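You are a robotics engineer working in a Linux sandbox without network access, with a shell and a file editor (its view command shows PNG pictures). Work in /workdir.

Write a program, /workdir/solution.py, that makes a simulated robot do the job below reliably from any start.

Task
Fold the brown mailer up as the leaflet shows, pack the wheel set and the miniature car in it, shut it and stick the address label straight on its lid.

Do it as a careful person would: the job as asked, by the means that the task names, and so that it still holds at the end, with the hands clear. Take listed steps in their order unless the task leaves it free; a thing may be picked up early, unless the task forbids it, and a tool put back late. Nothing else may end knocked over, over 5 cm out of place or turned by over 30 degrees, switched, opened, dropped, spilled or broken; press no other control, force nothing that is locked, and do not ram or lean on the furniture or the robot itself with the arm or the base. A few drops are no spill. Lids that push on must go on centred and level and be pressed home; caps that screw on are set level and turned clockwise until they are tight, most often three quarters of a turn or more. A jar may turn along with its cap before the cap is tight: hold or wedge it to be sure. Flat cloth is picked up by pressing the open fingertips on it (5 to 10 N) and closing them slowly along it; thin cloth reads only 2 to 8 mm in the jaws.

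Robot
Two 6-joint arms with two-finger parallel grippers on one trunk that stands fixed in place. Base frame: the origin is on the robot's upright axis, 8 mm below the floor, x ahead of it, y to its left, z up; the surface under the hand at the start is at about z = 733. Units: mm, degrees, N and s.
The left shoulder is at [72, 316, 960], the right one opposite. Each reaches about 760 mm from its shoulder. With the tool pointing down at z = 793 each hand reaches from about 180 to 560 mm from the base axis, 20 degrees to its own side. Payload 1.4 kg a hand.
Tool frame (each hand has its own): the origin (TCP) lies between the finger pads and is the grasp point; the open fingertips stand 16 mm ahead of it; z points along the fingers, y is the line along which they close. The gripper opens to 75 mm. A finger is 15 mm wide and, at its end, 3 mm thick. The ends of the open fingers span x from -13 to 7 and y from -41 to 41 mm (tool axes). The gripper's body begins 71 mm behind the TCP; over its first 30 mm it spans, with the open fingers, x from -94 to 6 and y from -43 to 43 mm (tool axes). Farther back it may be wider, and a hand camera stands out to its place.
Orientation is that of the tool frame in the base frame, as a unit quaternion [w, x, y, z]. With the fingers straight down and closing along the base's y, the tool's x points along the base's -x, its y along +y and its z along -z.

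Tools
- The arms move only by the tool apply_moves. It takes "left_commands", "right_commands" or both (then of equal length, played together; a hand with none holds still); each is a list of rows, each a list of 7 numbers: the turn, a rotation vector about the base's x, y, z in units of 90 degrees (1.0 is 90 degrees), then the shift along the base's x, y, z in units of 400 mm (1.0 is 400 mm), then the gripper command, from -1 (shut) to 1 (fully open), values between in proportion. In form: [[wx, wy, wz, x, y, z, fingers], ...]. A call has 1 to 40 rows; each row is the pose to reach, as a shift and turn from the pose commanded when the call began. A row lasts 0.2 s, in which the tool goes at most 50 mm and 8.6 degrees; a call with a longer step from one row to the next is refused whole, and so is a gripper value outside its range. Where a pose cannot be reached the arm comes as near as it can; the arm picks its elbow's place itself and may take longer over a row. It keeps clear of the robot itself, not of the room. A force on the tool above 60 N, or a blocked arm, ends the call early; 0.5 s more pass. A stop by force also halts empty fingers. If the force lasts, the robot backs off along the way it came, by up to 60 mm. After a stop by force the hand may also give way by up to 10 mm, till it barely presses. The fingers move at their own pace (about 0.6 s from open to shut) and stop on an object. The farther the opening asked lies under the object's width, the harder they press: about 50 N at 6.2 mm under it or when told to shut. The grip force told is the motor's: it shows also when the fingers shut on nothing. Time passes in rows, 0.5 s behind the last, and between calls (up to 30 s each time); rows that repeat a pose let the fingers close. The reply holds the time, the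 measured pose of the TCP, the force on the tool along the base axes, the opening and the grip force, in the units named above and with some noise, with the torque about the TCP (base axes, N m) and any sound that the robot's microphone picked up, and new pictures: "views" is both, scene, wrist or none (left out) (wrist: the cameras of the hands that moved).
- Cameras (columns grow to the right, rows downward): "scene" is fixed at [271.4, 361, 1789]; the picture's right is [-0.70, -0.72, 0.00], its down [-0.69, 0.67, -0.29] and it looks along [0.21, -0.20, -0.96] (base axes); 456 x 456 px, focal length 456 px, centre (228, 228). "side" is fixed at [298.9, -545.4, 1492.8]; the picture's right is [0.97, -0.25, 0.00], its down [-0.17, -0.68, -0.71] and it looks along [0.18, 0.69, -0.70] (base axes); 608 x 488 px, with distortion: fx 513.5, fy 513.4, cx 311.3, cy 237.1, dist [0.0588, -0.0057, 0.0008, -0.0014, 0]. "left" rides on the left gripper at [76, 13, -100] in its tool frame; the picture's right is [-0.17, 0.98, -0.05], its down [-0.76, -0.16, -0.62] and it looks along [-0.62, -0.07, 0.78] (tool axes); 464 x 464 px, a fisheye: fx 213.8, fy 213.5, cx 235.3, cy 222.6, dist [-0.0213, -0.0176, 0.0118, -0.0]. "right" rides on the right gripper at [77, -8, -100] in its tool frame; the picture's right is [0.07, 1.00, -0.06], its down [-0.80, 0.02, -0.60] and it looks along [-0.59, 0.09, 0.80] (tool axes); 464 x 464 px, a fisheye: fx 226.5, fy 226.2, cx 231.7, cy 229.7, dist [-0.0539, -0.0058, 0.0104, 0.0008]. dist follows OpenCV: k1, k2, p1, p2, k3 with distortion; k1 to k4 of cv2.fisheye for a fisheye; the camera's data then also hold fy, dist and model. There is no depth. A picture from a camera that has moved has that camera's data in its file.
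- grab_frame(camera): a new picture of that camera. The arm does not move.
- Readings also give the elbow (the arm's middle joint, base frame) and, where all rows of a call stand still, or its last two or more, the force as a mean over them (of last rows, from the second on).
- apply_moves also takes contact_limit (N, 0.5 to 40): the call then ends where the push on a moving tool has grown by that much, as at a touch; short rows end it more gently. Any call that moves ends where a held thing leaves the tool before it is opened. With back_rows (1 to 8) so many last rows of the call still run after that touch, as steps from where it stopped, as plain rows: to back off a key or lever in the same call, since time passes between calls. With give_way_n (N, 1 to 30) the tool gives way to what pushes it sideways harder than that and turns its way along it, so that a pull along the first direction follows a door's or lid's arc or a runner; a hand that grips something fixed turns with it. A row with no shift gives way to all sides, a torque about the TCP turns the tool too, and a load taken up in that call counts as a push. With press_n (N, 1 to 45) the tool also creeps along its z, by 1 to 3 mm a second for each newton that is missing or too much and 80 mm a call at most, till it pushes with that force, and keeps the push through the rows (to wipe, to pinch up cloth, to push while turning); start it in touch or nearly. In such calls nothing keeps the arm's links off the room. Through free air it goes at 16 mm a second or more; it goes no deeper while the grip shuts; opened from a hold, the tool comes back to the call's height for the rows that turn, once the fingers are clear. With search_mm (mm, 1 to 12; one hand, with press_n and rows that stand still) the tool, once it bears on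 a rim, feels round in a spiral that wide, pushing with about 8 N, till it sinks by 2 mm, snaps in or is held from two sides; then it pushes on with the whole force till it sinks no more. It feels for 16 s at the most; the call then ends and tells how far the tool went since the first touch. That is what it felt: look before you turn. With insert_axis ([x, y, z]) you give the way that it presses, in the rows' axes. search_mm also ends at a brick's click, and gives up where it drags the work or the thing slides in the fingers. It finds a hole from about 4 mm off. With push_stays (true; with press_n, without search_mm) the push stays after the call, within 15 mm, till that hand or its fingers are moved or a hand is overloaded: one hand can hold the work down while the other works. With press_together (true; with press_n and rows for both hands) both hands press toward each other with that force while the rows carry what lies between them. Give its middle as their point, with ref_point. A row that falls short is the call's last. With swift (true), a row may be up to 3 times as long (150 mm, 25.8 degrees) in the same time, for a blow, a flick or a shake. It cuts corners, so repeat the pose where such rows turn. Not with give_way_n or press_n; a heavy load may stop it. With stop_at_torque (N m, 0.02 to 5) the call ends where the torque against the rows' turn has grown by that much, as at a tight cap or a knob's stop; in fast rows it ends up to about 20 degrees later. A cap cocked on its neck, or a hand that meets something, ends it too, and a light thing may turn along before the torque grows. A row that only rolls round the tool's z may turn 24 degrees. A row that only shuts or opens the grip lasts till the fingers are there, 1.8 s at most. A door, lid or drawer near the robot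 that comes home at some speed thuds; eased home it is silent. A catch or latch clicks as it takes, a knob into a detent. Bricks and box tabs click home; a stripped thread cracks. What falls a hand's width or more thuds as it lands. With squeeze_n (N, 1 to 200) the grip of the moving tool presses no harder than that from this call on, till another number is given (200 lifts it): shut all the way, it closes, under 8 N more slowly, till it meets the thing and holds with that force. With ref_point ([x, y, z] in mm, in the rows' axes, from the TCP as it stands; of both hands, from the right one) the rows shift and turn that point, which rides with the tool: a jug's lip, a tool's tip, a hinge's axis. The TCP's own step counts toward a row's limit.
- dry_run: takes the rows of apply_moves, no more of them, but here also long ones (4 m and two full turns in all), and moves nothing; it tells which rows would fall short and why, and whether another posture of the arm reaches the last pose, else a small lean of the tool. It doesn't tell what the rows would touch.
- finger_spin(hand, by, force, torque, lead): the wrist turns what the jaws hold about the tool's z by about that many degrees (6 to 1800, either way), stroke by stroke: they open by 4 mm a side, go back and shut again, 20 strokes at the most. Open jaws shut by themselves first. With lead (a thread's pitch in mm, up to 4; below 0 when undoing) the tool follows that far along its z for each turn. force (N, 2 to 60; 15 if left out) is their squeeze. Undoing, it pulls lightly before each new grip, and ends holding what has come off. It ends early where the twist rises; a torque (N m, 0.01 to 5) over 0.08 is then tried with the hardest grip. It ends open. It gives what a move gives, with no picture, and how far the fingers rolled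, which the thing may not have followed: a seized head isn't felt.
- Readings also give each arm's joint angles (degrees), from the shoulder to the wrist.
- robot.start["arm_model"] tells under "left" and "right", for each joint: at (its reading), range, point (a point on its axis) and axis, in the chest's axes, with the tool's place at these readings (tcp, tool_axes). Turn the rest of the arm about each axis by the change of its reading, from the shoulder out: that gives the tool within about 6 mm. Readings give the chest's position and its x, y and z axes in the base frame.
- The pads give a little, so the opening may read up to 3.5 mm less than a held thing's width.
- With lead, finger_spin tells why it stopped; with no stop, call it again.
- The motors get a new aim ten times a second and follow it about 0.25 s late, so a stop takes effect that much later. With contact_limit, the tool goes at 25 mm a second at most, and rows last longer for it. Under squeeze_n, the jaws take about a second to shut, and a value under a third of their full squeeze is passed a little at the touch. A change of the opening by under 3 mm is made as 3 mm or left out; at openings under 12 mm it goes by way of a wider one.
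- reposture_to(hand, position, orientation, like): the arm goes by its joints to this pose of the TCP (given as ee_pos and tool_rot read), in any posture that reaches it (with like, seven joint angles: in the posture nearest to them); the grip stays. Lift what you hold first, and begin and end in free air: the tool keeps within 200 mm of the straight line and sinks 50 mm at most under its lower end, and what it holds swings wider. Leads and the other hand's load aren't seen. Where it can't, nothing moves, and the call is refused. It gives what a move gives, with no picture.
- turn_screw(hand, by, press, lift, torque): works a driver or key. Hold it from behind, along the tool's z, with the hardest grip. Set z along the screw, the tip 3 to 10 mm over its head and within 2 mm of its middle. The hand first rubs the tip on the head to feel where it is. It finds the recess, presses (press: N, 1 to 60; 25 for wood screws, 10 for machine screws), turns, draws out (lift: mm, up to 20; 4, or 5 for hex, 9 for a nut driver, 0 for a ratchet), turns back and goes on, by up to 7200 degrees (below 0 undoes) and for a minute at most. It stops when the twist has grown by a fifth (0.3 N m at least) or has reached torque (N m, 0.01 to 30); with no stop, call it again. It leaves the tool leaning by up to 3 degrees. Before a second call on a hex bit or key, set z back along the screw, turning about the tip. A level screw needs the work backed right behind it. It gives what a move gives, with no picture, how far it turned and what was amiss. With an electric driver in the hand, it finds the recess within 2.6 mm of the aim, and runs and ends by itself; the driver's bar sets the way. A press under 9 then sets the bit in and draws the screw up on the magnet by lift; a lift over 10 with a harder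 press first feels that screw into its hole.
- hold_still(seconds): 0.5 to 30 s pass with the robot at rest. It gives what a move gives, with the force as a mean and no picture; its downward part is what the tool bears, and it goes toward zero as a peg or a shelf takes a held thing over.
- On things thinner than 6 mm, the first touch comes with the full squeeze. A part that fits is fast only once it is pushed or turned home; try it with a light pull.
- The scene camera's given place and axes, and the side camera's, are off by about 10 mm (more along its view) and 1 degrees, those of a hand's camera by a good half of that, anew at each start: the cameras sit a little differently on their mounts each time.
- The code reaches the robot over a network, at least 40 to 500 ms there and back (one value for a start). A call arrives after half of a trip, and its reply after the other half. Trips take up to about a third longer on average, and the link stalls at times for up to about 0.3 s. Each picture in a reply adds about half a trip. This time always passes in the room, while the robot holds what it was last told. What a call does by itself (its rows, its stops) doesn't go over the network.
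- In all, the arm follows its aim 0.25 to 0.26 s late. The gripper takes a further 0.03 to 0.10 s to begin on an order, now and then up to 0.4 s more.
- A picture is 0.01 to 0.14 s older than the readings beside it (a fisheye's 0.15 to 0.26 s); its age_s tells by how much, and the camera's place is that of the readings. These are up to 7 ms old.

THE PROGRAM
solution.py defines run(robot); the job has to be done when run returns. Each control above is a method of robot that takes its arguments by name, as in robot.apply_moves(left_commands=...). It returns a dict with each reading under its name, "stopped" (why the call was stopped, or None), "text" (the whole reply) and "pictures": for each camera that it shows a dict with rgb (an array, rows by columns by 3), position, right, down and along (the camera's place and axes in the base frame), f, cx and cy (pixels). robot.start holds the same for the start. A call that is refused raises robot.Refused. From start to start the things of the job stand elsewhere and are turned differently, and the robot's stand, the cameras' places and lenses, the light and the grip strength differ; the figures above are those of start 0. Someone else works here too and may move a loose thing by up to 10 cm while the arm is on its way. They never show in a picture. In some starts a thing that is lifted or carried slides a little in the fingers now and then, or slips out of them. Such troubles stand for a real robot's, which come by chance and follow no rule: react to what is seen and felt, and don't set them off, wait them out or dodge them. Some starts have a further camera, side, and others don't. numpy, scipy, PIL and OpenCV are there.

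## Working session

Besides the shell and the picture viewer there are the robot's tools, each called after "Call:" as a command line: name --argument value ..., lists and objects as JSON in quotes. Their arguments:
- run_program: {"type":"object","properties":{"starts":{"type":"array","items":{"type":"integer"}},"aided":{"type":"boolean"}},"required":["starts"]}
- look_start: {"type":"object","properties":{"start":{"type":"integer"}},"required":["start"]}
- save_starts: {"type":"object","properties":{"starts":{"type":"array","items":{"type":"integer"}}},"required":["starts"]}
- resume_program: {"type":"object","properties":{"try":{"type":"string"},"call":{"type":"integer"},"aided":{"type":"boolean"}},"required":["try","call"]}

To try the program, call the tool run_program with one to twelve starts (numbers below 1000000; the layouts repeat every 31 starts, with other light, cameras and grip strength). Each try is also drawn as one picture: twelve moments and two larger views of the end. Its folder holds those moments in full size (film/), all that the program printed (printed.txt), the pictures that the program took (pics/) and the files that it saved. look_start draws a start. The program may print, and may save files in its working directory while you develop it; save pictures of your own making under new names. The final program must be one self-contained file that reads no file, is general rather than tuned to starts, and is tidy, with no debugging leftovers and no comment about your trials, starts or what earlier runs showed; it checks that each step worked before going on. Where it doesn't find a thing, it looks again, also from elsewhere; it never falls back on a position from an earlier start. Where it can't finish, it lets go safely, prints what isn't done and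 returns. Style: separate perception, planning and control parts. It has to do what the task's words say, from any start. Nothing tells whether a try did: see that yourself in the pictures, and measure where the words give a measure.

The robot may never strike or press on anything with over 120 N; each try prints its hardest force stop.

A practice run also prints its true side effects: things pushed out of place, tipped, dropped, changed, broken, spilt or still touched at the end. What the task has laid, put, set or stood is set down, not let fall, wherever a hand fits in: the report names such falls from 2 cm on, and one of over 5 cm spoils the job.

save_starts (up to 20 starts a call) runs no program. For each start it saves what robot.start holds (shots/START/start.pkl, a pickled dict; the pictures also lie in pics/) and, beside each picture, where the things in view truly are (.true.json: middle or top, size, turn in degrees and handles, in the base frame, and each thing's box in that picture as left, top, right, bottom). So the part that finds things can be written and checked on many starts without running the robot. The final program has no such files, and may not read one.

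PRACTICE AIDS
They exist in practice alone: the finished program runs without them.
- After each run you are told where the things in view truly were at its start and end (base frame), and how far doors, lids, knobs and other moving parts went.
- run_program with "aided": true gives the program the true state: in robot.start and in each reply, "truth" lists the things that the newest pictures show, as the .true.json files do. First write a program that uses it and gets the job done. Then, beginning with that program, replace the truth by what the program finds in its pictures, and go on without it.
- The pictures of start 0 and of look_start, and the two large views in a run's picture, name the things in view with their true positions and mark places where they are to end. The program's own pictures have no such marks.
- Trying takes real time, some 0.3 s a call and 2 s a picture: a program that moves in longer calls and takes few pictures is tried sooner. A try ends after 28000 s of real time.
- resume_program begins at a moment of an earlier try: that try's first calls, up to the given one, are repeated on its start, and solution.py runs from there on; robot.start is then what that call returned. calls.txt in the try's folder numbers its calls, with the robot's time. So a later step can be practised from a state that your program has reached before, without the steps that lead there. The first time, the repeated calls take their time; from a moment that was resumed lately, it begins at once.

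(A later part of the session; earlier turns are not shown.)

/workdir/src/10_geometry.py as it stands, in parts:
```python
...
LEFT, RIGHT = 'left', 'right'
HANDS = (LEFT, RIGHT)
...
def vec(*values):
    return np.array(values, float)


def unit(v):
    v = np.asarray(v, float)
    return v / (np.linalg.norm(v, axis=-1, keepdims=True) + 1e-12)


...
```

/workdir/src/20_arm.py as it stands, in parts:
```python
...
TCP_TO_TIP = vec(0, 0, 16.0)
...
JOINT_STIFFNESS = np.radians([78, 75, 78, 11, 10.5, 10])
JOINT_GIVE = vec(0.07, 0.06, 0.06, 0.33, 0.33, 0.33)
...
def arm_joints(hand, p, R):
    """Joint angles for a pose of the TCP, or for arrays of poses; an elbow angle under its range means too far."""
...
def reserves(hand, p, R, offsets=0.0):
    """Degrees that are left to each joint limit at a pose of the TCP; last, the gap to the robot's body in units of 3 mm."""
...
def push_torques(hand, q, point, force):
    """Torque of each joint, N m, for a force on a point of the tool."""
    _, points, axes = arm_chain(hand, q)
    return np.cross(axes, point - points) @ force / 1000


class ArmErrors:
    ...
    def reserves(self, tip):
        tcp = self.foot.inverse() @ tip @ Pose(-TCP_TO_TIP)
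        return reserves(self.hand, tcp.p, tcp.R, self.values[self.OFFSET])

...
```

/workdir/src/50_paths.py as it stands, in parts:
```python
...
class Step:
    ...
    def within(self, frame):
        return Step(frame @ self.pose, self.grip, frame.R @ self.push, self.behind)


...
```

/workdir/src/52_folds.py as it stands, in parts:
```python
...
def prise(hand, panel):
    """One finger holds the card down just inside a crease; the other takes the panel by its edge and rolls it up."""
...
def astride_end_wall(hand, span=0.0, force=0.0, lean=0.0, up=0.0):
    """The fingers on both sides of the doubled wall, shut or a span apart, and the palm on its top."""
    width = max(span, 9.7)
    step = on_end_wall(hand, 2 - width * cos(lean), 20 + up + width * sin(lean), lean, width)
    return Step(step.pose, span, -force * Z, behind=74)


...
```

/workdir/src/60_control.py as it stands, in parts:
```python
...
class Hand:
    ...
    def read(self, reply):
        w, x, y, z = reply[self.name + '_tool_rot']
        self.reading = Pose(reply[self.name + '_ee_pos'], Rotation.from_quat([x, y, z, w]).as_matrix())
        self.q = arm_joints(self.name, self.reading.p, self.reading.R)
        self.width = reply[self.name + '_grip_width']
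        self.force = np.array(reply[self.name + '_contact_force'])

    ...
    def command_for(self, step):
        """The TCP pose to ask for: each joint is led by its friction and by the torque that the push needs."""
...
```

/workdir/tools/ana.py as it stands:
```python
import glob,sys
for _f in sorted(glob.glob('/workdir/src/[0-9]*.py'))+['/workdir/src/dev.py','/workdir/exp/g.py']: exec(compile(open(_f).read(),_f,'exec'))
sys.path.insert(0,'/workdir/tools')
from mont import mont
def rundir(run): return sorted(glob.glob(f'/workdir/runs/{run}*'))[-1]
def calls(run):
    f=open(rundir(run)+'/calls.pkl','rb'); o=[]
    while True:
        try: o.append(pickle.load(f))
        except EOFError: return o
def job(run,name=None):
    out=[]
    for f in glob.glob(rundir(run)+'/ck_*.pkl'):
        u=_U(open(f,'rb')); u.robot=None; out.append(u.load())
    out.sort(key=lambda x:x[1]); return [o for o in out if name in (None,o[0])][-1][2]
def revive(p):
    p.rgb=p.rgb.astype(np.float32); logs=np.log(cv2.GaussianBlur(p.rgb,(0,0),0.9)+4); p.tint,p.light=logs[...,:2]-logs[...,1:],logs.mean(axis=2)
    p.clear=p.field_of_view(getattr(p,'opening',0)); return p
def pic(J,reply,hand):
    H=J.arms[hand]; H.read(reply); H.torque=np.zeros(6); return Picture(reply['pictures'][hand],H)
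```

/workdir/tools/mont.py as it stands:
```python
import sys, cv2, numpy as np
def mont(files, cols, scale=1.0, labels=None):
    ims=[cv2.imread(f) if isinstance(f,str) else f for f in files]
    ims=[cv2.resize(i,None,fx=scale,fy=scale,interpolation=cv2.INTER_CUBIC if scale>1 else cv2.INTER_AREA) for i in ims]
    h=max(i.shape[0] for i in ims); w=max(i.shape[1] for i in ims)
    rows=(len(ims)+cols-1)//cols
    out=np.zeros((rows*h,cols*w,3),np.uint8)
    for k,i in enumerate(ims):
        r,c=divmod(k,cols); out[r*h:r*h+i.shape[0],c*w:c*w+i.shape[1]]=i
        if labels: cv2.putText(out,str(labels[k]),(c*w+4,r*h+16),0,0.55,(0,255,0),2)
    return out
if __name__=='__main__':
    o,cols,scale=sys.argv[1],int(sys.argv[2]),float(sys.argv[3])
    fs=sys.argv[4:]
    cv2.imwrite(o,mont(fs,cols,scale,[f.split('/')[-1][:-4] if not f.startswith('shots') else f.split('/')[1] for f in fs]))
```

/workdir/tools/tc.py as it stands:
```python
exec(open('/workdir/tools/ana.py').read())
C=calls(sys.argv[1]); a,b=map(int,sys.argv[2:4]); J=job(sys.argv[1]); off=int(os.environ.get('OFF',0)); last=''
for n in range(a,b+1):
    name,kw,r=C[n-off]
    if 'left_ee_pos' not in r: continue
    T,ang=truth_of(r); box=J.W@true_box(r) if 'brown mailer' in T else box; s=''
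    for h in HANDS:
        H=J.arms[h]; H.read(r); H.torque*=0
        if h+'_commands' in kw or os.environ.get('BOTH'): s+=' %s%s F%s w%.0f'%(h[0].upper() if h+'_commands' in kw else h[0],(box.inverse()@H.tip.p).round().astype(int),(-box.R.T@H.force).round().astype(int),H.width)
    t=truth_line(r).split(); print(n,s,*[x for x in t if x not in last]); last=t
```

```bash
cd /workdir; cat > o.sh <<'E'
#!/bin/bash
cd /workdir; n=${1:-$(ls -d runs/* | tail -1 | cut -c6-8)}; for d in runs/${n}*; do echo; echo "=== $d"; sed -e 's/^== checkpoint \(.*\) call \([0-9]*\).*/[\1 \2]/' -e '/^calibration/d' -e '/^blank/d' -e 's/File "solution.py", line [0-9]*, in //g' -e 's/  */ /g' $d/out.txt | cut -c1-150 | tail -n ${2:-400}; done
E
./o.sh
```

```text
=== runs/077_start0
table [178.2 549.7 737.3] 12 468.0 feeder [ 538.1 -227.4] -114 stations 400,100,10:4 400,120,-90:3 400,120,-90:15 420,100,-80:5 400,100,-90:3
[survey 20]
 #22 minia [289. 489.] 4 [74. 30.] err [0.3 1.1] -1
 #32 minia [520. 554.] 34 [80. 30.] err [2.7 5.1] -1
 #34 wheel [450. 438.] 172 [74. 49.] err [0.1 0.8] -1
 #44 wheel [538. 429.] 16 [76. 48.] err [0.6 0.8] -0
 #50 fit 0.13 [ 62 -133 -53]
 #58 fit 0.67 [ 3 0 -1]
 #66 fit 0.68 [ 1 -3 -1]
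 #82 fit 0.61 [-1 3 -1]
[slide_blank 107]
 #120 fit 0.78 [2 1 0] flap=15(14)
 #133 fit 0.74 [1 1 0] F=12(14)
[prise_edges 133]
 #160 fit 0.73 [0 0 0] B=87(87) flap=-14(-15) lbe=-17(-17) rbe=-17(-17)
[fold_back_wall 161]
 #174 fit 0.63 [-2 -1 0] F=87(86) lfe=-19(-15) rfe=-16(-15)
[fold_front_wall 174]
 #201 fit 0.72 [0 0 0] lI=18(16)
 #215 fit 0.74 [1 0 0] lbe=98(96) lfe=98(101)
[fold_left_ears 221]
#240 left hand out of reach, approached as far as the arm can: row 10 (row 10: the arm would meet the robot's body;
Backing off: a hand could not reach its place
#243 left hand out of reach, approached as far as the arm can: row 1 (row 1: the arm would meet the robot's body; s
#246 left hand out of reach, approached as far as the arm can: row 1 (row 1: the arm would meet the robot's body; s
#249 left hand out of reach, approached as far as the arm can: row 1 (row 1: the arm would meet the robot's body; s
#250 left hand out of reach, approached as far as the arm can: row 1 (row 1: the arm would meet the robot's body; s
Backing off: a hand could not reach its place
#253 left hand out of reach, approached as far as the arm can: row 1 (row 1: the arm would meet the robot's body; s
#256 left hand out of reach, approached as far as the arm can: row 1 (row 1: the arm would meet the robot's body; s
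#259 left hand out of reach, approached as far as the arm can: row 1 (row 1: the arm would meet the robot's body; s
 #260 r[ 45 -15 85] e[-2 0 3] F[-1 1 -1] w0 lT=78 lI=93 F=83 moved[ 3 -8 -4] t1
#263 left hand out of reach, approached as far as the arm can: row 1 (row 1: the arm would meet the robot's body; s
Backing off: a hand could not reach its place
#266 left hand out of reach, approached as far as the arm can: row 1 (row 1: the arm would meet the robot's body; s
#269 left hand out of reach, approached as far as the arm can: row 1 (row 1: the arm would meet the robot's body; s
#272 left hand out of reach, approached as far as the arm can: row 1 (row 1: the arm would meet the robot's body; s
#273 left hand out of reach, approached as far as the arm can: row 1 (row 1: the arm would meet the robot's body; s
Backing off: a hand could not reach its place
#276 left hand out of reach, approached as far as the arm can: row 1 (row 1: the arm would meet the robot's body; s
#279 left hand out of reach, approached as far as the arm can: row 1 (row 1: the arm would meet the robot's body; s
#282 left hand out of reach, approached as far as the arm can: row 1 (row 1: the arm would meet the robot's body; s
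 #283 r[ 45 -15 85] e[ 0 -2 3] F[-3 2 -1] w0 lT=70 lI=110 moved[-1 4 3] t1
#286 left hand out of reach, approached as far as the arm can: row 1 (row 1: the arm would meet the robot's body; s
Backing off: a hand could not reach its place
#289 left hand out of reach, approached as far as the arm can: row 1 (row 1: the arm would meet the robot's body; s
#292 left hand out of reach, approached as far as the arm can: row 1 (row 1: the arm would meet the robot's body; s
#295 left hand out of reach, approached as far as the arm can: row 1 (row 1: the arm would meet the robot's body; s
#296 left hand out of reach, approached as far as the arm can: row 1 (row 1: the arm would meet the robot's body; s
Backing off: a hand could not reach its place
#299 left hand out of reach, approached as far as the arm can: row 1 (row 1: the arm would meet the robot's body; s
#300 heard: click, click
#302 left hand out of reach, approached as far as the arm can: row 1 (row 1: the arm would meet the robot's body; s
#305 left hand out of reach, approached as far as the arm can: row 1 (row 1: the arm would meet the robot's body; s
run | do | tries | <run_path>.Failure: the arms were stopped again and again

=== runs/077_start1
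table [ 41.9 530.2 730.7] 14 488.0 feeder [ 562.8 -124.4] -84 stations 380,180,10:27 380,0,-90:3 420,-100,-100:5 380,-60,-100:3 420,100,-90:3
[survey 20]
 #22 wheel [235. 417.] 90 [70. 48.] err [-1.2 3.3] 3
 #32 wheel [459. 511.] 24 [74. 48.] err [1. 3.7] 1
 #34 minia [374. 404.] 148 [65. 27.] err [-0.8 4.4] 4
#40 left hand out of reach, approached as far as the arm can: row 3 (row 3: the arm would meet the robot's body; s
Backing off: a hand could not reach its place
 #52 minia [213. 538.] 14 [66. 26.] err [-0.3 4.1] 2
 #57 fit 0.62 [ 1 -5 0]
 #65 fit 0.64 [ 1 -5 0]
 #73 fit 0.62 [ 3 -4 0]
 #81 fit 0.60 [ 5 -2 0]
 #84 fit 0.78 [3 0 0]
 #85 fit 0.75 [2 0 0]
 #89 fit 0.69 [ 6 -1 -1]
 #90 fit 0.64 [ 3 2 -1]
[slide_blank 115]
#122 left hand out of reach, approached as far as the arm can: row 4 (row 4: the arm would meet the robot's body; s
Backing off: a hand could not reach its place
#140 left hand out of reach, approached as far as the arm can: row 4 (row 4: the arm would meet the robot's body; s
Backing off: a hand could not reach its place
#158 left hand out of reach, approached as far as the arm can: row 4 (row 4: the arm would meet the robot's body; s
Backing off: a hand could not reach its place
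#176 left hand out of reach, approached as far as the arm can: row 4 (row 4: the arm would meet the robot's body; s
Backing off: a hand could not reach its place
prise_edges | prise_up | tries | <run_path>.Failure: the flap could not be bent up

=== runs/077_start13
table [267.6 607.3 731.1] 9 488.0 feeder [ 591.3 -197.8] -87 stations 440,120,10:22 440,120,-90:2 440,120,-90:14 420,100,-80:6 420,140,-90:4
[survey 20]
 #22 minia [401. 447.] 45 [66. 25.] err [-0.7 -1.6] 0
 #32 minia [519. 510.] 26 [67. 26.] err [-3.8 0. ] 2
 #34 wheel [707. 395.] 172 [85. 50.] err [-6.1 0.8] -0
 #35 l[710 395 798] e[ 3 1 11] F[-4 -2 0] w75 
 #44 wheel [642. 468.] 15 [80. 46.] err [-3.5 -2.7] -2
 #49 fit 0.67 [ 1 3 -1]
 #50 fit 0.64 [ 2 2 -1]
#58 stopped in row 22 (left hand): the arm was blocked (hand on something outside); the commanded pose is now the 
Backing off: stopped in row 22 (left hand): the arm was blocked (hand on something outside); the commanded pose is now the measured one
#74 stopped in row 23 (left hand): the arm was blocked (hand on something outside); the commanded pose is now the 
Backing off: stopped in row 23 (left hand): the arm was blocked (hand on something outside); the commanded pose is now the measured one
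#90 stopped in row 23 (left hand): the arm was blocked (hand on something outside); the commanded pose is now the 
Backing off: stopped in row 23 (left hand): the arm was blocked (hand on something outside); the commanded pose is now the measured one
 #106 fit 0.29 [-24 6 -8]
 #114 fit 0.28 [-61 9 -8]
 #122 fit 0.69 [-5 3 -1]
 #130 fit 0.78 [-2 3 -1]
 #138 fit 0.73 [0 2 0]
do | slide_blank | tries | <run_path>.Failure: the flat mailer could not be slid into place

=== runs/077_start16
table [306.3 435.2 729.1] -9 488.0 feeder [ 435.6 -357.9] -69 stations 420,20,10:1 440,80,-90:1 440,80,-90:2 440,0,-90:0 440,160,-80:5
[survey 20]
 #22 wheel [413. 285.] 148 [79. 52.] err [-0.7 1.9] -0
 #32 wheel [656. 270.] 177 [86. 51.] err [-3.1 1.6] -0
 #34 minia [467. 128.] 47 [75. 29.] err [1.7 1.7] -3
 #44 minia [577. 350.] 4 [80. 29.] err [1.9 1. ] -1
 #49 fit 0.59 [-1 3 1]
 #57 fit 0.55 [0 2 1]
 #60 fit 0.69 [-2 1 0]
 #65 fit 0.52 [1 0 1]
 #68 fit 0.65 [-3 1 -1]
 #73 fit 0.54 [ 3 -2 0]
 #74 fit 0.46 [-1 -3 1]
[slide_blank 99]
 #106 l[ 0 245 3] e[-3 -3 -3] F[ -1 -6 -28] w62 moved[ 0 -5 0] t0
 #112 fit 0.66 [1 1 0] flap=14(13)
 #118 r[-45 -82 6] e[-1 4 1] F[ 0 1 -2] w69 moved[1 5 0] t0
 #125 fit 0.75 [0 2 0] F=10(13)
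[prise_edges 125]
 #152 fit 0.72 [0 0 0] B=90(90) flap=-11(-16) lbe=-26(-27) rbe=-27(-27)
[fold_back_wall 153]
 #166 fit 0.66 [-2 -2 0] F=87(86) lfe=-22(-16) rfe=-17(-16)
[fold_front_wall 166]
 #193 fit 0.66 [ 0 -1 0] lI=17(16)
 #207 fit 0.69 [ 0 -1 0] lbe=95(97) lfe=99(101)
[fold_left_ears 213]
#230 heard: click, click
 #234 fit 0.69 [0 0 0] lI=90(100)
[roll_left_wall 234]
 #242 fit 0.72 [-1 -1 0] lI=91(101)
 #253 fit 0.78 [-1 0 0] lI=91(101) rI=16(16)
 #267 fit 0.78 [-1 0 0] lI=92(101) rbe=98(101) rfe=90(93)
[fold_right_ears 267]
 #268 fit 0.77 [ 0 -1 0] lI=93(101)
#287 heard: click, click
 #291 fit 0.79 [ 1 -3 1] lI=92(102)
[roll_right_wall 291]
 #295 fit 0.72 [ 0 -1 -1] flap=-7(-16) lI=92(102)
 #304 fit 0.77 [ 0 -2 0] flap=-8(-16)
#305 left hand out of reach, approached as far as the arm can: row 12 (row 12: the arm would meet the other arm; sh
Backing off: a hand could not reach its place
 #317 fit 0.76 [-1 -3 0] flap=-7(-16)
inside wheel set 0.0 [-2.2 -1.7 -1.3]
inside miniature car 20.0 [0.1 0.3 0.5]
 #320 wheel [655. 268.] 177 [86. 51.] err [-5.6 -0.2] 0
 #330 fit 0.76 [ 0 -2 0] flap=-7(-16)
inside wheel set 2856.0 [-1.9 1.4 2.3]
inside miniature car 8.0 [0. 0.3 0.4]
 #333 minia [578. 349.] 6 [80. 30.] err [2.5 0.5] 1
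 #343 fit 0.75 [ 0 -2 -1] flap=-7(-16)
inside wheel set 2856.0 [-2.2 1.4 2.3]
inside miniature car 1752.0 [0.1 0.8 1.6]
[pack 345]
 #347 fit 0.75 [ 1 -1 0] flap=-15(-16)
 #357 l[-35 101 134] e[ 3 -5 13] F[ 2 3 -2] w2 B=85 lW=-9 lid=-30 flap=124 moved[ 1 5 -1] t0
 #358 l[-35 8 173] e[-1 0 -2] F[ 2 -2 0] w2 B=91 lW=-1 lid=7 flap=71 moved[-2 -3 2] t0
 #365 fit 0.76 [ 1 -1 0] flap=74(73)
 #367 r[ 50 -56 90] e[ 1 -1 -1] F[ 0 -2 0] w40 moved[-51 -5 -2] t0
Backing off: the right hand did not get to its place
 #380 fit 0.77 [ 1 -2 0] lfe=80(90)
 #382 l[-35 -56 90] e[1 3 2] F[-1 -2 -1] w40 lid=4 flap=86 moved[ 92 -13 3] t0
 #383 l[-30 -54 32] e[ 0 -1 -1] F[ 0 0 -2] w40 lid=-1 flap=73 moved[14 12 -2] t0
 #389 fit 0.75 [ 0 -1 0] lfe=80(90)
 #391 l[-35 -56 90] e[0 0 1] F[4 4 0] w40 moved[ 2 3 -1] t0
 #393 l[-30 -54 32] e[-1 0 1] F[1 1 0] w2 moved[ 0 -4 0] t0
 #398 fit 0.72 [ 2 -2 0] lfe=76(90)
 #413 fit 0.74 [ 1 -2 0] lW=92(94) rbe=81(90)
 #415 l[-50 -56 90] e[-1 -1 -1] F[-1 -3 1] w40 lid=1 moved[46 -2 0] t0
 #416 l[-45 -54 42] e[ 8 13 18] F[ 2 3 -6] w40 moved[12 10 -2] t0
 #417 l[-45 -54 42] e[ 8 13 18] F[ 0 1 -5] w0 moved[ 4 1 -1] t0
 #418 l[-45 -54 42] e[10 13 18] F[ 1 0 -17] w0 
 #421 r[ 81 44 123] e[-3 -1 1] F[-2 -4 1] w62 rW=1 moved[ -7 -49 -17] t0
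 #422 r[ 38 48 123] e[-2 -2 2] F[0 2 0] w17 moved[-6 1 1] t0
 #423 r[ 81 44 123] e[-1 0 0] F[ 1 4 -1] w63 moved[ 8 -10 -7] t0
 #430 l[-35 -56 90] e[-1 -2 -3] F[-1 -2 1] w41 moved[14 7 -1] t0
 #432 l[-30 -54 32] e[ 0 1 -1] F[ 1 0 -2] w2 moved[-1 -8 1] t0
 #437 fit 0.77 [ 1 -3 0] lfe=82(90)
 #441 l[-45 -54 42] e[0 1 0] F[ 1 0 -1] w2 moved[ 1 -3 -1] t0
 #452 fit 0.76 [ 0 -1 0] rbe=81(90) rW=94(95)
[crease_lid 452]
 #454 l[-35 -56 90] e[0 3 3] F[-1 -3 0] w40 lid=5 flap=84 moved[90 -9 1] t0
 #455 l[-30 -54 32] e[-1 -1 -1] F[ 0 -2 0] w40 lid=0 flap=73 moved[14 12 -2] t0
 #461 fit 0.11 [-454 103 2] lbe=101(90)
 #462 fit 0.09 [-445 115 9] F=71(91) lbe=101(90)
 #463 fit 0.06 [-441 107 1] F=77(91) lbe=101(90)
bring_to | inspect | tries | <run_path>.Failure: the mailer could not be made out

=== runs/077_start2
table [180.7 593.3 737.2] 7 488.0 feeder [ 497.5 -255.4] -42 stations 400,100,10:4 400,40,-90:0 380,140,-90:17 420,80,-80:5 440,160,-80:6
[survey 20]
 #22 minia [355. 406.] 138 [71. 27.] err [ 0.2 -0.4] -0
 #32 minia [457. 530.] 28 [75. 27.] err [1.5 1.7] -2
 #34 wheel [482. 398.] 90 [68. 51.] err [-1.3 1.2] -1
 #44 wheel [532. 449.] 18 [77. 46.] err [-1.6 -1.8] 0
 #49 fit 0.64 [3 2 1]
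 #58 fit 0.63 [3 0 0]
 #66 fit 0.66 [ 4 -1 0]
 #74 fit 0.62 [-2 0 0]
do | slide_blank | tries | <run_path>.Failure: the flat mailer could not be slid into place

=== runs/077_start21
table [226.6 496.3 737.7] 2 484.0 feeder [ 459.3 -286.5] -102 stations 420,60,10:2 420,40,-90:0 380,140,-80:4 480,20,-90:3 400,100,-90:3
[survey 20]
 #22 wheel [399. 405.] 27 [75. 50.] err [-2.2 3.4] 1
 #24 l[401 407 745] e[ 9 6 11] F[ 4 1 -8] w75 
 #25 l[401 407 745] e[12 8 12] F[ 0 1 -5] w0 
 #28 wheel [352. 443.] 34 [75. 52.] err [-0.3 4. ] 1
 #38 wheel [596. 429.] 13 [81. 49.] err [-2.8 3.8] 1
 #43 fit 0.60 [ 3 -1 0]
 #44 fit 0.68 [ 3 -3 -1]
 #48 fit 0.78 [ 2 -1 0]
 #52 fit 0.73 [ 5 -1 -1]
 #53 fit 0.62 [ 7 0 -1]
 #56 fit 0.81 [3 2 0]
 #57 fit 0.79 [3 2 0]
 #61 fit 0.61 [ 4 2 -1]
 #64 fit 0.81 [3 2 0]
 #65 fit 0.80 [2 2 0]
 #69 fit 0.65 [ 5 3 -1]
 #72 fit 0.80 [2 2 0]
 #77 fit 0.67 [ 5 3 -1]
 #80 fit 0.79 [2 2 0]
[slide_blank 102]
 #104 fit 0.84 [3 1 0]
 #110 l[ 0 237 23] e[ -3 -16 -15] F[ -2 -1 -27] w10 
Backing off: the left hand did not get to its place
 #121 fit 0.85 [2 2 0]
 #122 fit 0.84 [2 1 0]
 #133 fit 0.84 [3 2 1] flap=16(15)
 #146 fit 0.80 [-1 1 0] F=12(14)
[prise_edges 146]
 #151 fit 0.84 [3 1 0]
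 #173 fit 0.76 [1 0 0] B=88(88) flap=-8(-13) lbe=-21(-21) rbe=-21(-21)
[fold_back_wall 174]
 #187 fit 0.65 [-1 -1 0] F=86(86) lfe=-17(-15) rfe=-16(-15)
[fold_front_wall 187]
 #214 fit 0.74 [0 1 0] lI=17(15)
 #228 fit 0.76 [1 0 0] lbe=97(95) lfe=97(101)
[fold_left_ears 234]
#253 heard: click, click
 #257 fit 0.71 [ 0 4 -2] lI=90(99)
[roll_left_wall 257]
 #263 l[-30 -54 32] e[0 1 0] F[ 2 -1 -1] w2 F=91 moved[ 1 4 -2] t0
 #268 fit 0.78 [ 0 -1 0] lI=89(100)
 #274 fit 0.73 [ 0 -2 1] lI=89(101)
 #285 fit 0.79 [-1 -1 0] lI=89(101) rI=17(15)
 #299 fit 0.80 [-1 0 0] lI=89(101) rbe=98(100) rfe=97(100)
[fold_right_ears 299]
 #300 fit 0.77 [-1 -2 1] lI=89(101)
#314 heard: click, click
 #318 fit 0.82 [ 1 -1 1] lI=89(101) rI=90(99)
[roll_right_wall 318]
 #322 fit 0.86 [-1 0 0] lI=89(101)
 #331 fit 0.85 [ 1 -1 0] lI=89(101) rI=87(99)
#332 left hand out of reach, approached as far as the arm can: row 13 (row 13: the arm would meet the other arm; sh
Backing off: a hand could not reach its place
 #344 fit 0.85 [ 2 -1 -1] lI=89(101)
inside wheel set 0.0 [-2.2 -1.8 -1.6]
inside miniature car 0.0 [0.1 0.3 0.5]
 #347 wheel [598. 429.] 13 [82. 50.] err [-1.2 0.6] 1
 #357 fit 0.57 [ 3 26 -5] F=68(91) lI=89(101)
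 #366 fit 0.85 [ 1 -1 1] flap=-5(-16) lI=90(101)
 #375 fit 0.82 [ 1 -1 0] flap=-4(-16) lI=89(101) rI=87(99)
#376 left hand out of reach, approached as far as the arm can: row 13 (row 13: the arm would meet the other arm; sh
Backing off: a hand could not reach its place
 #388 fit 0.84 [ 0 -1 -1] flap=-3(-16) lI=89(101)
inside wheel set 2736.0 [-1.9 1.4 2.6]
inside miniature car 0.0 [0.1 0.2 0.5]
 #391 minia [515. 345.] 122 [68. 29.] err [0.2 2.7] -0
 #401 fit 0.82 [ 0 -1 -1] flap=-1(-16) lI=89(101)
inside wheel set 2760.0 [-2.1 1.4 2.6]
inside miniature car 1716.0 [0.1 0.8 1.2]
[pack 403]
 #405 fit 0.83 [ 1 -1 0] flap=-7(-16) lI=90(101) rfe=80(90) rI=87(99)
 #423 fit 0.84 [1 0 0] flap=76(76) lI=90(101) rI=88(99)
 #425 r[ 50 -56 90] e[2 2 1] F[ 1 -4 0] w40 flap=89 lid=2 moved[-45 -6 -4] t0
 #426 r[ 45 -54 42] e[2 0 1] F[-2 3 -1] w40 lid=-3 moved[-7 5 0] t0
Backing off: the right hand did not get to its place
 #438 fit 0.82 [2 0 0] lI=91(101)
 #440 l[-35 -56 90] e[-1 -1 -2] F[1 2 1] w40 moved[42 4 -1] t0
 #442 l[-30 -54 32] e[2 2 1] F[ 0 -1 0] w2 moved[-1 -3 1] t0
 #447 fit 0.81 [ 1 -1 0] rI=88(100)
 #456 fit 0.83 [ 1 -1 0] lI=89(101) rI=89(100)
 #471 fit 0.86 [ 2 -1 0] lI=89(101) lW=91(93) rI=89(100)
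 #473 l[-50 -56 90] e[-2 0 -1] F[-2 -4 0] w40 moved[28 1 -1] t0
Backing off: the right hand did not get to its place
 #489 fit 0.85 [1 0 0] flap=70(61) rI=90(100)
 #491 l[-35 -56 90] e[-1 -2 0] F[0 0 0] w41 flap=76 moved[60 3 1] t0
Backing off: the left hand did not get to its place
 #501 fit 0.83 [1 0 0] rI=90(100)
 #510 fit 0.87 [ 1 -1 0] lfe=82(90) lI=87(102) rI=89(100)
 #525 fit 0.85 [1 0 0] lfe=82(90) lI=87(102) rI=89(100) rW=95(94)
[crease_lid 525]
 #527 l[-35 -56 90] e[-3 2 1] F[ 0 -2 -1] w40 flap=91 lid=8 moved[78 -3 2] t0
 #528 l[-30 -54 32] e[-2 1 -1] F[-1 -2 -1] w40 flap=76 lid=2 moved[ 7 10 -2] t0
 #534 fit 0.83 [0 0 0] flap=61(76) lfe=78(90) lI=87(102)
 #543 fit 0.85 [ 0 -1 0] flap=62(76) lfe=77(90) lI=87(102) rI=88(100)
 #562 fit 0.89 [ 1 -1 0] lid=91(91) flap=91(88) lfe=76(90) lI=87(102) rbe=81(90) rI=88(100)
[shut 562]
#573 left hand out of reach, approached as far as the arm can: row 12 (row 12: the arm would meet the other arm; sh
Backing off: a hand could not reach its place
#574 the right forearm leant on something, up to 11 N
#578 right hand out of reach, approached as far as the arm can: row 1 (row 1: the arm would meet the other arm; sho
fetch_label | locate_label | tries | <run_path>.Failure: there is no label on the feeder
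```

```bash
cd /workdir && cat > /tmp/e.py <<'E'
exec(open('/workdir/tools/ana.py').read())
for run,ns in (('077_start0',(240,243)),('077_start1',(40,122)),('077_start21',(573,)),('077_start13',(58,))):
    C=calls(run); J=job(run)
    for n in ns:
        name,kw,r=C[n]; print(run,n,[l for l in r['text'].split('\n') if not l.startswith(('t:','left_','right_','chest','left joints allow','right joints allow','taken','stops so far'))],len(kw.get('left_commands',())))
        H=J.arms[LEFT]; H.read(r); print('   tcp',H.reading.p,'z',H.reading.R[:,2].round(2),'x',H.reading.R[:,0].round(2),'q',H.q,'body gap',3*reserves(LEFT,H.reading.p,H.reading.R)[-1])
E
python3 /tmp/e.py; python3 tools/tc.py 077_start0 228 244
```

```text
077_start0 240 ["left hand out of reach, approached as far as the arm can: row 10 (row 10: the arm would meet the robot's body; short by 17.0 mm and 3.0 degrees)"] 30
   tcp [413.6 199.8 758. ] z [ 0.7  0.  -0.7] x [-0.7 -0.1 -0.7] q [ 20.6  27.8 146.4 -39.4 105.1  17.3] body gap 85.90399701524379
077_start0 243 ["left hand out of reach, approached as far as the arm can: row 1 (row 1: the arm would meet the robot's body; short by 17.0 mm and 0.0 degrees)"] 7
   tcp [412.8 190.3 757.1] z [ 0.7 -0.  -0.7] x [-0.7 -0.1 -0.7] q [ 21.1  28.2 146.4 -40.  103.3  18.4] body gap 85.22487426636455
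077_start1 40 [] 4
   tcp [581.7 350.2 757.9] z [ 0.5  0.1 -0.8] x [-0.8 -0.  -0.5] q [-5.2 50.5 88.3  8.3 90.4 -1.9] body gap 265.16401185952384
077_start1 122 [] 0
   tcp [233.5 509.2 993.2] z [ 0.  0. -1.] x [-0.9 -0.4 -0. ] q [-46.3   6.5  94.4  76.7  90.9 -22.1] body gap 177.1163195473311
077_start21 573 ['left hand out of reach, approached as far as the arm can: row 12 (row 12: the arm would meet the other arm; short by 6.0 mm and 1.0 degrees)', 'the left upper arm leant on something, up to 9 N'] 15
   tcp [446.6  81.4 936.9] z [ 0.1 -0.1 -1. ] x [-0.8  0.5 -0.1] q [29.1 49.6 42.9 82.8 87.8 -4. ] body gap 244.59494079819183
077_start13 58 ['stopped in row 22 (left hand): the arm was blocked (hand on something outside); the commanded pose is now the measured one'] 22
   tcp [463.6 369.7 750.1] z [-0.1  0.2 -1. ] x [-0.2  1.   0.2] q [  1.1  52.6  86.3  47.3 102.3 -78.1] body gap 256.38815656613673
228  L[-233   -8   45] F[-1  2 -1] w0 box [406, 113, 734] -90 t0 B=83 F=86 lfe=101 lI=16 rbe=-17 rfe=-15
229  L[-73  28  55] F[ 2  1 -2] w58 lbe=97 lfe=102 lO=91 lT=22 lI=63
230  L[-75  32  24] F[ 1  1 -3] w27 lbe=90 lfe=91 lO=90 lT=24 lI=132
231  L[-75  32  22] F[-1  1 -2] w27 lT=26 lI=131
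232  L[-76  27  17] F[ -1   1 -19] w27 lT=28 lI=130
233  L[-75  32  21] F[ 0  1 -5] w27
234  L[-81  32  21] F[-1  0 -1] w19 lfe=90 lT=39 lI=128
235  L[-83  32  22] F[-1 -3  0] w12 lT=50 lI=125
236  L[-85  32  22] F[-2 -3  3] w8 lT=57 lI=122
237  L[-85  31  19] F[ -1   2 -11] w8 lT=58 lI=121
238  L[-85  31  19] F[  0   4 -12] w9 lT=60 lI=120
239  L[-85  31  19] F[  0   3 -12] w9
240  L[-88  22  10] F[ -2   2 -25] w9
241  L[-88  22   9] F[ -1   2 -28] w9 R[ 50 -27  -3] F[ -3   0 -24] w0
242  L[-78  21   9] F[ -6  -1 -27] w33 114, lbe=89 lfe=89 lO=88 lT=67 lI=88
243  L[-78  21   8] F[ -5  -2 -25] w33 lT=68
244  R[ 40 -27   0] F[  0   3 -26] w24 B=84 lT=69 lI=86
```

```bash
cd /workdir && python3 -c "
import cv2,sys,glob,numpy as np
sys.path.insert(0,'tools')
from mont import mont
f=sorted(glob.glob('runs/077_start13/film/*')); print([x[-11:] for x in f]); print([l for l in open('runs/077_start13/calls.txt')][57],[l for l in open('runs/077_start13/calls.txt')][73],[l for l in open('runs/077_start13/calls.txt')][89])
ims=[cv2.imread(x) for x in (f[6],f[7],sorted(glob.glob('runs/077_start1/film/*'))[-1])]; print(ims[0].shape)
cv2.imwrite('/tmp/m.png',mont(ims,3))"
```

```text
['m/00_0s.png', '/01_20s.png', '/02_47s.png', '/03_77s.png', '04_100s.png', '05_119s.png', '06_154s.png', '07_186s.png', '08_240s.png', '09_286s.png', '10_364s.png', '11_407s.png']
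58 158.8 s apply_moves
 74 203.6 s apply_moves
 90 249.1 s apply_moves

(400, 640, 3)
```

View /tmp/m.png

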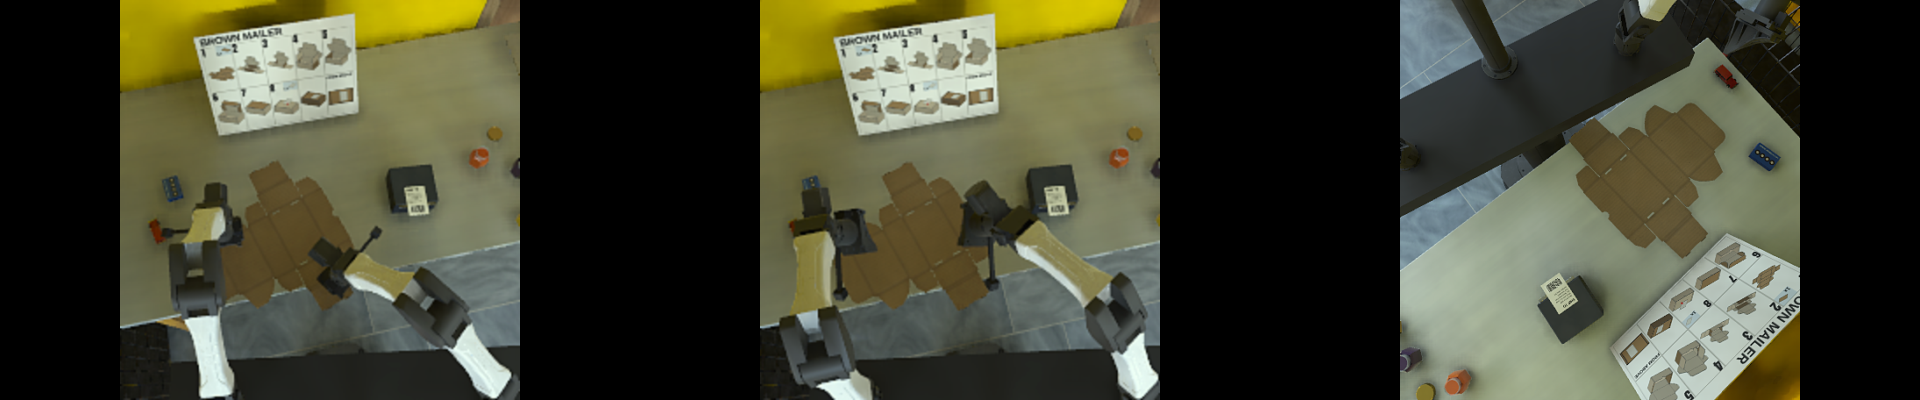

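```bash
cd /workdir && sed -i "s#^def rundir(run): .*#def rundir(run): return f'/workdir/runs/{run}' if os.path.isdir(f'/workdir/runs/{run}') else sorted(glob.glob(f'/workdir/runs/{run}*'))[-1]#" tools/ana.py; python3 tools/tc.py 077_start16 221 231;  python3 tools/tc.py 077_start16 271 287; python3 tools/tc.py 077_start21 242 253; python3 tools/tc.py 077_start21 303 314
```

```text
221  L[-74  30  57] F[ 1  3 -4] w58 box [444, 76, 727] -91 t0 B=86 F=84 lbe=98 lfe=101 lO=91 lT=19 lI=62 rbe=-27 rfe=-16
222  L[-75  31  23] F[-1 -1  0] w27 lbe=90 lfe=90 lO=90 lT=23 lI=133
223  L[-74  30  21] F[ 1  0 -2] w26 lT=26 lI=132
224  L[-74  25  14] F[  0  -2 -19] w26 lT=28 lI=131
225  L[-75  30  20] F[ 0  1 -5] w26
226  L[-84  30  19] F[-1 -1 -1] w9 lT=59 lI=120
227  L[-85  29  17] F[-1  0 -6] w9 lT=60
228  L[-84  29  16] F[-1 -1 -9] w9 lT=65 lI=115
229  L[-84  29  16] F[ -1  -1 -10] w9
230  L[-84  29  15] F[-1 -2 -8] w9 77, B=87 F=87 lT=81 lI=100
231  L[-85  31  18] F[-1 -2  3] w9 -90 B=88 F=88
271  R[76 28 23] F[-1  1 -3] w28 box [445, 81, 727] -90 t0 B=89 lbe=90 lfe=90 lO=90 lT=79 lI=101 rbe=90 rfe=90 rO=90 rT=18 rI=137
272  R[75 28 21] F[-2  1 -3] w28 rT=21 rI=136
273  R[78 23 14] F[  0  -1 -21] w28 rT=22
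274  R[75 28 21] F[-2  1 -2] w28
275  R[86 29 19] F[ 2 -3 -1] w9 rT=58 rI=121
276  R[86 28 18] F[ 0  0 -8] w9 rT=59 rI=120
277  R[86 28 17] F[  1   1 -11] w9 rT=61 rI=119
278  R[86 28 17] F[  0   1 -10] w9
279  R[86 28 17] F[  0   1 -10] w9 rT=66 rI=114
280  R[76 25 18] F[-2  2 -5] w28 80, rbe=89 rfe=89 rO=89 rT=51 rI=109
281  R[78 22 12] F[  2   0 -20] w28 rO=88 rT=74 rI=87
282  R[76 27 17] F[-1  2 -5] w28
283  R[86 27 18] F[ 1  0 -3] w9 rbe=90 rfe=90 rO=90 rT=68 rI=112
284  R[86 26 16] F[ 2 -1 -7] w9 lI=102
285  R[86 26 15] F[  1   0 -12] w9 rT=72 rI=108
286  R[86 26 15] F[  1   0 -12] w9
287  R[86 26 14] F[  1   0 -10] w9 rT=84 rI=96
242  L[-72  28  57] F[1 1 0] w58 box [417, 34, 735] -91 t0 B=84 F=86 lbe=98 lfe=101 lO=91 lT=27 lI=57 rbe=-21 rfe=-15
243  L[-75  28  23] F[ 0 -1 -2] w28 [418, lbe=90 lfe=90 lO=90 lT=29 lI=128
244  L[-73  27  21] F[ 2  3 -6] w28 lI=129
245  L[-74  23  16] F[  0   1 -22] w28 lT=32 lI=127
246  L[-74  28  21] F[ 0  1 -6] w28
247  L[-81  29  21] F[ 0  0 -2] w18 lT=41 lI=128
248  L[-83  29  22] F[-2 -1  4] w12 lT=50 lI=125
249  L[-85  29  22] F[ 1 -2  3] w9 lT=58 lI=122
250  L[-84  27  19] F[-1 -1 -8] w9 lT=60 lI=120
251  L[-84  27  17] F[  0   2 -13] w9 lT=68 lI=112
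252  L[-84  27  17] F[  0   2 -13] w9
253  L[-84  27  16] F[-1  1 -8] w9 B=87 F=87 lT=81 lI=99
303  R[75 29 23] F[-1  0 -1] w27 box [382, 136, 736] -81 t0 B=88 lbe=90 lfe=90 lO=90 lT=79 lI=101 rbe=90 rfe=90 rO=90 rT=20 rI=137
304  R[74 29 22] F[ 0  2 -2] w27 735] rT=22 rI=136
305  R[78 26 17] F[  0  -1 -23] w27 rT=23 rI=135
306  R[74 29 22] F[-2  2 -6] w27
307  R[79 31 22] F[ 1 -1 -3] w21 rT=31 rI=132
308  R[81 31 23] F[ 0  0 -1] w18 rT=38 rI=130
309  R[83 32 22] F[-2  1  1] w11 736] -82 rT=50 rI=126
310  R[85 31 23] F[ 2 -2  2] w8 735] rT=57 rI=122
311  R[85 30 20] F[  1   1 -10] w9 rT=59 rI=120
312  R[86 30 18] F[  0   0 -13] w9 rT=70 rI=110
313  R[86 30 18] F[  0   0 -13] w9
314  R[86 31 17] F[ -1   3 -13] w9 B=89 rT=81 rI=99
```

```bash
cd /workdir && cat > /tmp/e.py <<'E'
exec(open('/workdir/tools/ana.py').read())
J=job('077_start0'); H=J.arms[LEFT]
for F in (20,28,33.8,37.2,44,52):
    c=H.command_for(astride_end_wall(LEFT,force=F).within(J.mailer.pose)).pose
    print(F,c.p,c.R[:,2].round(2),'cam',c@vec(84,0,-137),3*reserves(LEFT,c.p,c.R)[-1],arm_joints(LEFT,c.p,c.R))
J=job('077_start1'); H=J.arms[LEFT]
for m in prise(LEFT,'flap')[4:6]:
  for s in m.steps[::2]+m.steps[-1:]:
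    c=H.command_for(s.within(J.mailer.pose)).pose
    print(s.push,c.p,c.R[:,2].round(2),'cam',c@vec(84,0,-137),3*reserves(LEFT,c.p,c.R)[-1])
C=calls('077_start1')
for n in (40,122):
    r=C[n][2]; H.read(r); print([l for l in r['text'].split('\n') if 'reach' in l],H.reading.p,H.reading@vec(84,0,-137),3*reserves(LEFT,H.reading.p,H.reading.R)[-1])
C=calls('077_start13'); J=job('077_start13')
for n in range(54,60):
    r=C[n][2]; print(n,r['left_ee_pos'],r['left_contact_force'],r['left_joint angles'],r['right_ee_pos'],np.array(C[n][1]['left_commands'])[-1]*[90,90,90,400,400,400,1])
E
python3 /tmp/e.py
```

```text
20 [339.5 220.6 708.4] [ 0.5  0.1 -0.9] cam [198.3 212.2 784.7] 32.28681598973868 [ 21.   31.5 148.6 -27.4 103.8  18.5]
28 [304.7 231.9 692.8] [ 0.4  0.1 -0.9] cam [174.1 220.9 785.7] 12.082125528801008 [ 21.   33.6 149.8 -23.2 103.1  18.5]
33.8 [278.9 240.3 684.3] [ 0.3  0.1 -0.9] cam [157.1 227.  788.3] 1.275327230680766 [ 21.   35.  150.7 -20.1 102.6  18.6]
37.2 [263.5 245.4 680.4] [ 0.2  0.1 -1. ] cam [147.5 230.5 790.6] -1.590815239333665 [ 21.   35.9 151.2 -18.3 102.4  18.6]
44 [232.6 255.5 675.2] [ 0.1  0.2 -1. ] cam [128.9 237.1 796.6] -7.566575752323843 [ 21.   37.6 152.2 -14.7 101.8  18.7]
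52 [196.4 267.4 673.4] [ 0.   0.2 -1. ] cam [108.5 244.3 806. ] -16.972656385211735 [ 21.   39.6 153.5 -10.5 101.2  18.7]
[-0. -2. -3.] [295.6 408.1 739.6] [ 0.2  0.  -1. ] cam [191.6 384.2 859.8] 19.58700943731742
[ -0.  -3. -30.] [249.2 383.2 717.2] [ 0. -0. -1.] cam [164.7 364.8 852.7] -7.264938609825435
[ -0.  -0. -30.] [248.5 394.2 718.2] [ 0.  0. -1.] cam [164.9 367.  852.7] -7.104828138271586
[ -0.  -0. -30.] [255.6 371.4 721.8] [ 0.   0.2 -1. ] cam [174.  325.8 852.6] 2.007690816954181
[ -0.  -0. -30.] [280.8 350.5 713.1] [ 0.   0.3 -0.9] cam [197.3 284.1 833.4] 25.33953593732292
[ -0.  -0. -30.] [295.2 339.5 704.4] [ 0.   0.4 -0.9] cam [211.2 261.4 816.9] 39.19503730632675
["left hand out of reach, approached as far as the arm can: row 3 (row 3: the arm would meet the robot's body; short by 4.0 mm and 10.0 degrees)"] [215.3 538.5 766.5] [147.3 443.5 876.9] -10.135332220434066
["left hand out of reach, approached as far as the arm can: row 4 (row 4: the arm would meet the robot's body; short by 5.0 mm and 1.0 degrees)"] [300.5 418.8 743.8] [195.2 386.8 860.9] 23.15888793950444
54 [408.4, 280.8, 919.5] [-2.1, 0.2, -0.5] [-9.5, 18.7, 0.0, 99.9, 52.2, 62.1, -2.3] [411.6, 75.4, 931.7] [ 0.   0.5 -0.5 26.  -3.1 -0.5 -1. ]
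55 [472.6, 373.2, 778.4] [0.1, -0.6, 0.3] [-3.3, 46.0, 0.0, 87.9, 47.8, 92.0, -83.7] [391.6, 9.1, 779.1] [  30.7   -6.2  -84.2   65.1   94.8 -143.4   -1. ]
56 [472.2, 373.0, 746.4] [-1.4, 0.3, 4.6] [-3.3, 50.2, 0.0, 88.5, 43.5, 91.9, -83.8] [387.4, 5.5, 745.8] [ -0.8   1.4   0.   -7.2  -2.6 -42.   -1. ]
57 [471.9, 368.6, 746.6] [0.5, 1.6, 0.5] [-2.3, 49.7, 0.0, 89.6, 42.2, 93.0, -82.2] [387.1, 7.4, 745.8] [  0.5  -1.2   0.4   0.7 -10.4   7.7  -1. ]
58 [463.6, 369.7, 750.1] [2.9, -0.2, -0.9] [1.1, 52.6, 0.0, 86.4, 47.3, 102.3, -78.1] [382.4, 19.8, 746.9] [  2.3 -28.7  -3.4 137.4 -18.1 -14.1  -1. ]
59 [464.3, 369.2, 749.4] [-1.4, 0.5, 3.0] [1.1, 52.6, 0.0, 86.4, 47.0, 102.1, -78.1] [383.9, 21.8, 746.6] [ 0.2 -0.2 -0.3  2.  -0.3 -0.6 -1. ]
```

```bash
cd /workdir && cat > /tmp/e.py <<'E'
exec(open('/workdir/tools/ana.py').read())
def comp(hand,pose):
    q=arm_joints(hand,pose@-TCP_TO_TIP,pose.R); Jm=np.array([push_torques(hand,q,pose.p,e) for e in np.eye(3)])
    return 1000*Jm@np.diag(np.radians(JOINT_GIVE+1/JOINT_STIFFNESS))@Jm.T
for run in ('077_start13','077_start21','077_start1','077_start2'):
  C=calls(run); J=job(run); print(run)
  for n in range(40,min(len(C),140)):
    name,kw,r=C[n]
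    if kw.get('views') and 'left_commands' in kw and 'right_commands' in kw and r['left_ee_pos'][2]<770:
        s=''
        for h in HANDS:
            H=J.arms[h]; H.torque*=0; H.read(C[n-1][2]); a=H.tip; H.read(r); b=H.tip; c=comp(h,a); cmd=np.array(kw[h+'_commands'])[-1,3:5]*400
            s+=' %s cmd%s got%s z%.0f F%s mu*%.1f'%(h[0],cmd.round().astype(int),(b.p-a.p)[:2].round().astype(int),b.p[2]-J.table_height,(-H.force).round().astype(int),min(9,c[2,2]/max(c[2,:2]@unit(cmd),1e-3)))
        print(n,s)
E
python3 /tmp/e.py | sed 's/  */ /g'
```

```text
077_start13
49 l cmd[-12 25] got[-4 19] z-1 F[ 0 0 -1] mu*9.0 r cmd[-172 -38] got[-168 -44] z0 F[-1 1 -2] mu*9.0
50 l cmd[172 17] got[62 18] z-2 F[ 13 2 -16] mu*0.9 r cmd[-8 43] got[-18 20] z0 F[ 0 5 -7] mu*3.5
58 l cmd[137 -18] got[-10 4] z0 F[-3 0 1] mu*1.4 r cmd[-4 55] got[-2 12] z2 F[-1 0 -1] mu*2.2
74 l cmd[144 -33] got[-5 -4] z2 F[0 0 0] mu*1.5 r cmd[-6 42] got[ 0 -2] z2 F[ 0 -1 0] mu*2.3
90 l cmd[146 -32] got[-3 -4] z2 F[0 0 0] mu*1.5 r cmd[-7 43] got[0 0] z2 F[-1 -1 1] mu*2.4
106 l cmd[149 -31] got[ 68 -20] z-2 F[ 18 2 -24] mu*1.5 r cmd[-7 45] got[-2 7] z0 F[ 0 4 -9] mu*2.4
114 l cmd[114 -71] got[ 5 -4] z-2 F[ 27 0 -30] mu*1.5 r cmd[-30 58] got[-1 17] z1 F[-2 9 -6] mu*5.5
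122 l cmd[-97 -20] got[-70 -32] z-2 F[-2 3 -2] mu*9.0 r cmd[-51 21] got[-52 20] z3 F[ 2 2 -2] mu*9.0
130 l cmd[-53 0] got[-29 -8] z-2 F[-2 1 -2] mu*9.0 r cmd[-26 23] got[-26 20] z2 F[ 1 2 -3] mu*9.0
138 l cmd[-25 -3] got[-5 -3] z-2 F[-2 -1 -1] mu*9.0 r cmd[-16 7] got[-15 7] z1 F[-2 0 -2] mu*9.0
077_start21
43 l cmd[-12 38] got[-6 34] z0 F[ 0 0 -1] mu*9.0 r cmd[-168 34] got[-165 34] z0 F[-2 0 0] mu*9.0
44 l cmd[ 27 -36] got[ -6 -11] z0 F[ 5 -3 -4] mu*1.7 r cmd[-110 39] got[-117 33] z0 F[ 0 2 -1] mu*9.0
52 l cmd[71 -3] got[51 -7] z0 F[ 4 0 -5] mu*1.1 r cmd[-77 -1] got[-74 3] z0 F[-2 -1 -1] mu*9.0
53 l cmd[ 62 -43] got[ 40 -13] z-1 F[ 10 -4 -10] mu*2.5 r cmd[-69 36] got[-73 34] z0 F[-1 1 -2] mu*9.0
61 l cmd[ 51 -44] got[ 3 -3] z0 F[ 9 -5 -13] mu*1.4 r cmd[-17 30] got[-13 33] z0 F[ 0 2 -3] mu*9.0
69 l cmd[ 31 -29] got[ 1 -1] z0 F[ 7 -5 -9] mu*1.3 r cmd[4 7] got[4 7] z0 F[ 1 2 -1] mu*1.4
77 l cmd[ 27 -24] got[ 1 -1] z0 F[ 8 -4 -9] mu*1.2 r cmd[4 8] got[2 4] z-0 F[ 2 2 -4] mu*1.3
077_start1
57 l cmd[101 8] got[58 5] z-1 F[ 5 1 -8] mu*0.8 r cmd[-68 -20] got[-66 -18] z-6 F[-1 -1 1] mu*9.0
65 l cmd[ 64 -19] got[ 3 -1] z-0 F[ 8 -3 -5] mu*1.2 r cmd[-74 13] got[-69 19] z-6 F[ 0 1 -1] mu*9.0
73 l cmd[ 63 -29] got[ 30 -17] z-0 F[ 4 -1 -5] mu*1.3 r cmd[-73 36] got[-76 38] z-5 F[ 0 1 -1] mu*9.0
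81 l cmd[59 28] got[4 6] z-1 F[ 8 5 -8] mu*0.9 r cmd[-83 0] got[-80 -13] z-6 F[-2 2 -1] mu*9.0
89 l cmd[ 90 -14] got[ 49 -10] z-1 F[ 5 -1 -6] mu*1.2 r cmd[-65 20] got[-68 21] z-6 F[-1 0 -1] mu*9.0
90 l cmd[ 56 -52] got[ 85 -50] z-1 F[ 3 0 -6] mu*9.0 r cmd[-55 53] got[-63 45] z-6 F[ 0 2 -2] mu*9.0
077_start2
49 l cmd[-63 -14] got[-54 -12] z-2 F[-1 -1 -1] mu*9.0 r cmd[95 -5] got[49 -7] z-1 F[ 8 0 -10] mu*1.3
57 l cmd[-69 27] got[-67 24] z-2 F[-2 0 0] mu*9.0 r cmd[ 99 -28] got[ 73 -20] z-0 F[ 6 -1 -6] mu*1.7
58 l cmd[-75 -21] got[-76 -18] z-2 F[-2 -1 -1] mu*9.0 r cmd[74 17] got[31 -1] z-1 F[ 13 2 -16] mu*1.5
66 l cmd[-47 -66] got[-47 -60] z-1 F[ 0 -2 -5] mu*9.0 r cmd[75 26] got[15 1] z-2 F[ 15 6 -20] mu*1.1
74 l cmd[-57 -28] got[-45 -36] z-2 F[ 0 -1 -4] mu*9.0 r cmd[50 92] got[57 95] z1 F[ 1 1 -2] mu*1.3
82 l cmd[-19 -17] got[ -5 -13] z-2 F[-2 -2 -2] mu*9.0 r cmd[-6 7] got[-3 3] z0 F[ 0 2 -3] mu*9.0
90 l cmd[-18 -17] got[-10 -15] z-2 F[-1 0 -2] mu*9.0 r cmd[-6 6] got[-2 3] z1 F[-1 3 -2] mu*9.0
98 l cmd[-19 -17] got[ -8 -15] z-2 F[-2 -1 -1] mu*9.0 r cmd[-6 6] got[-2 2] z1 F[-2 1 -3] mu*9.0
106 l cmd[-19 -17] got[ -7 -15] z-2 F[-1 -1 -1] mu*9.0 r cmd[-6 6] got[-2 2] z1 F[ 0 2 -2] mu*9.0
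114 l cmd[-19 -17] got[-10 -17] z-2 F[-1 -1 -1] mu*9.0 r cmd[-6 6] got[-2 3] z0 F[-1 2 -2] mu*9.0
```

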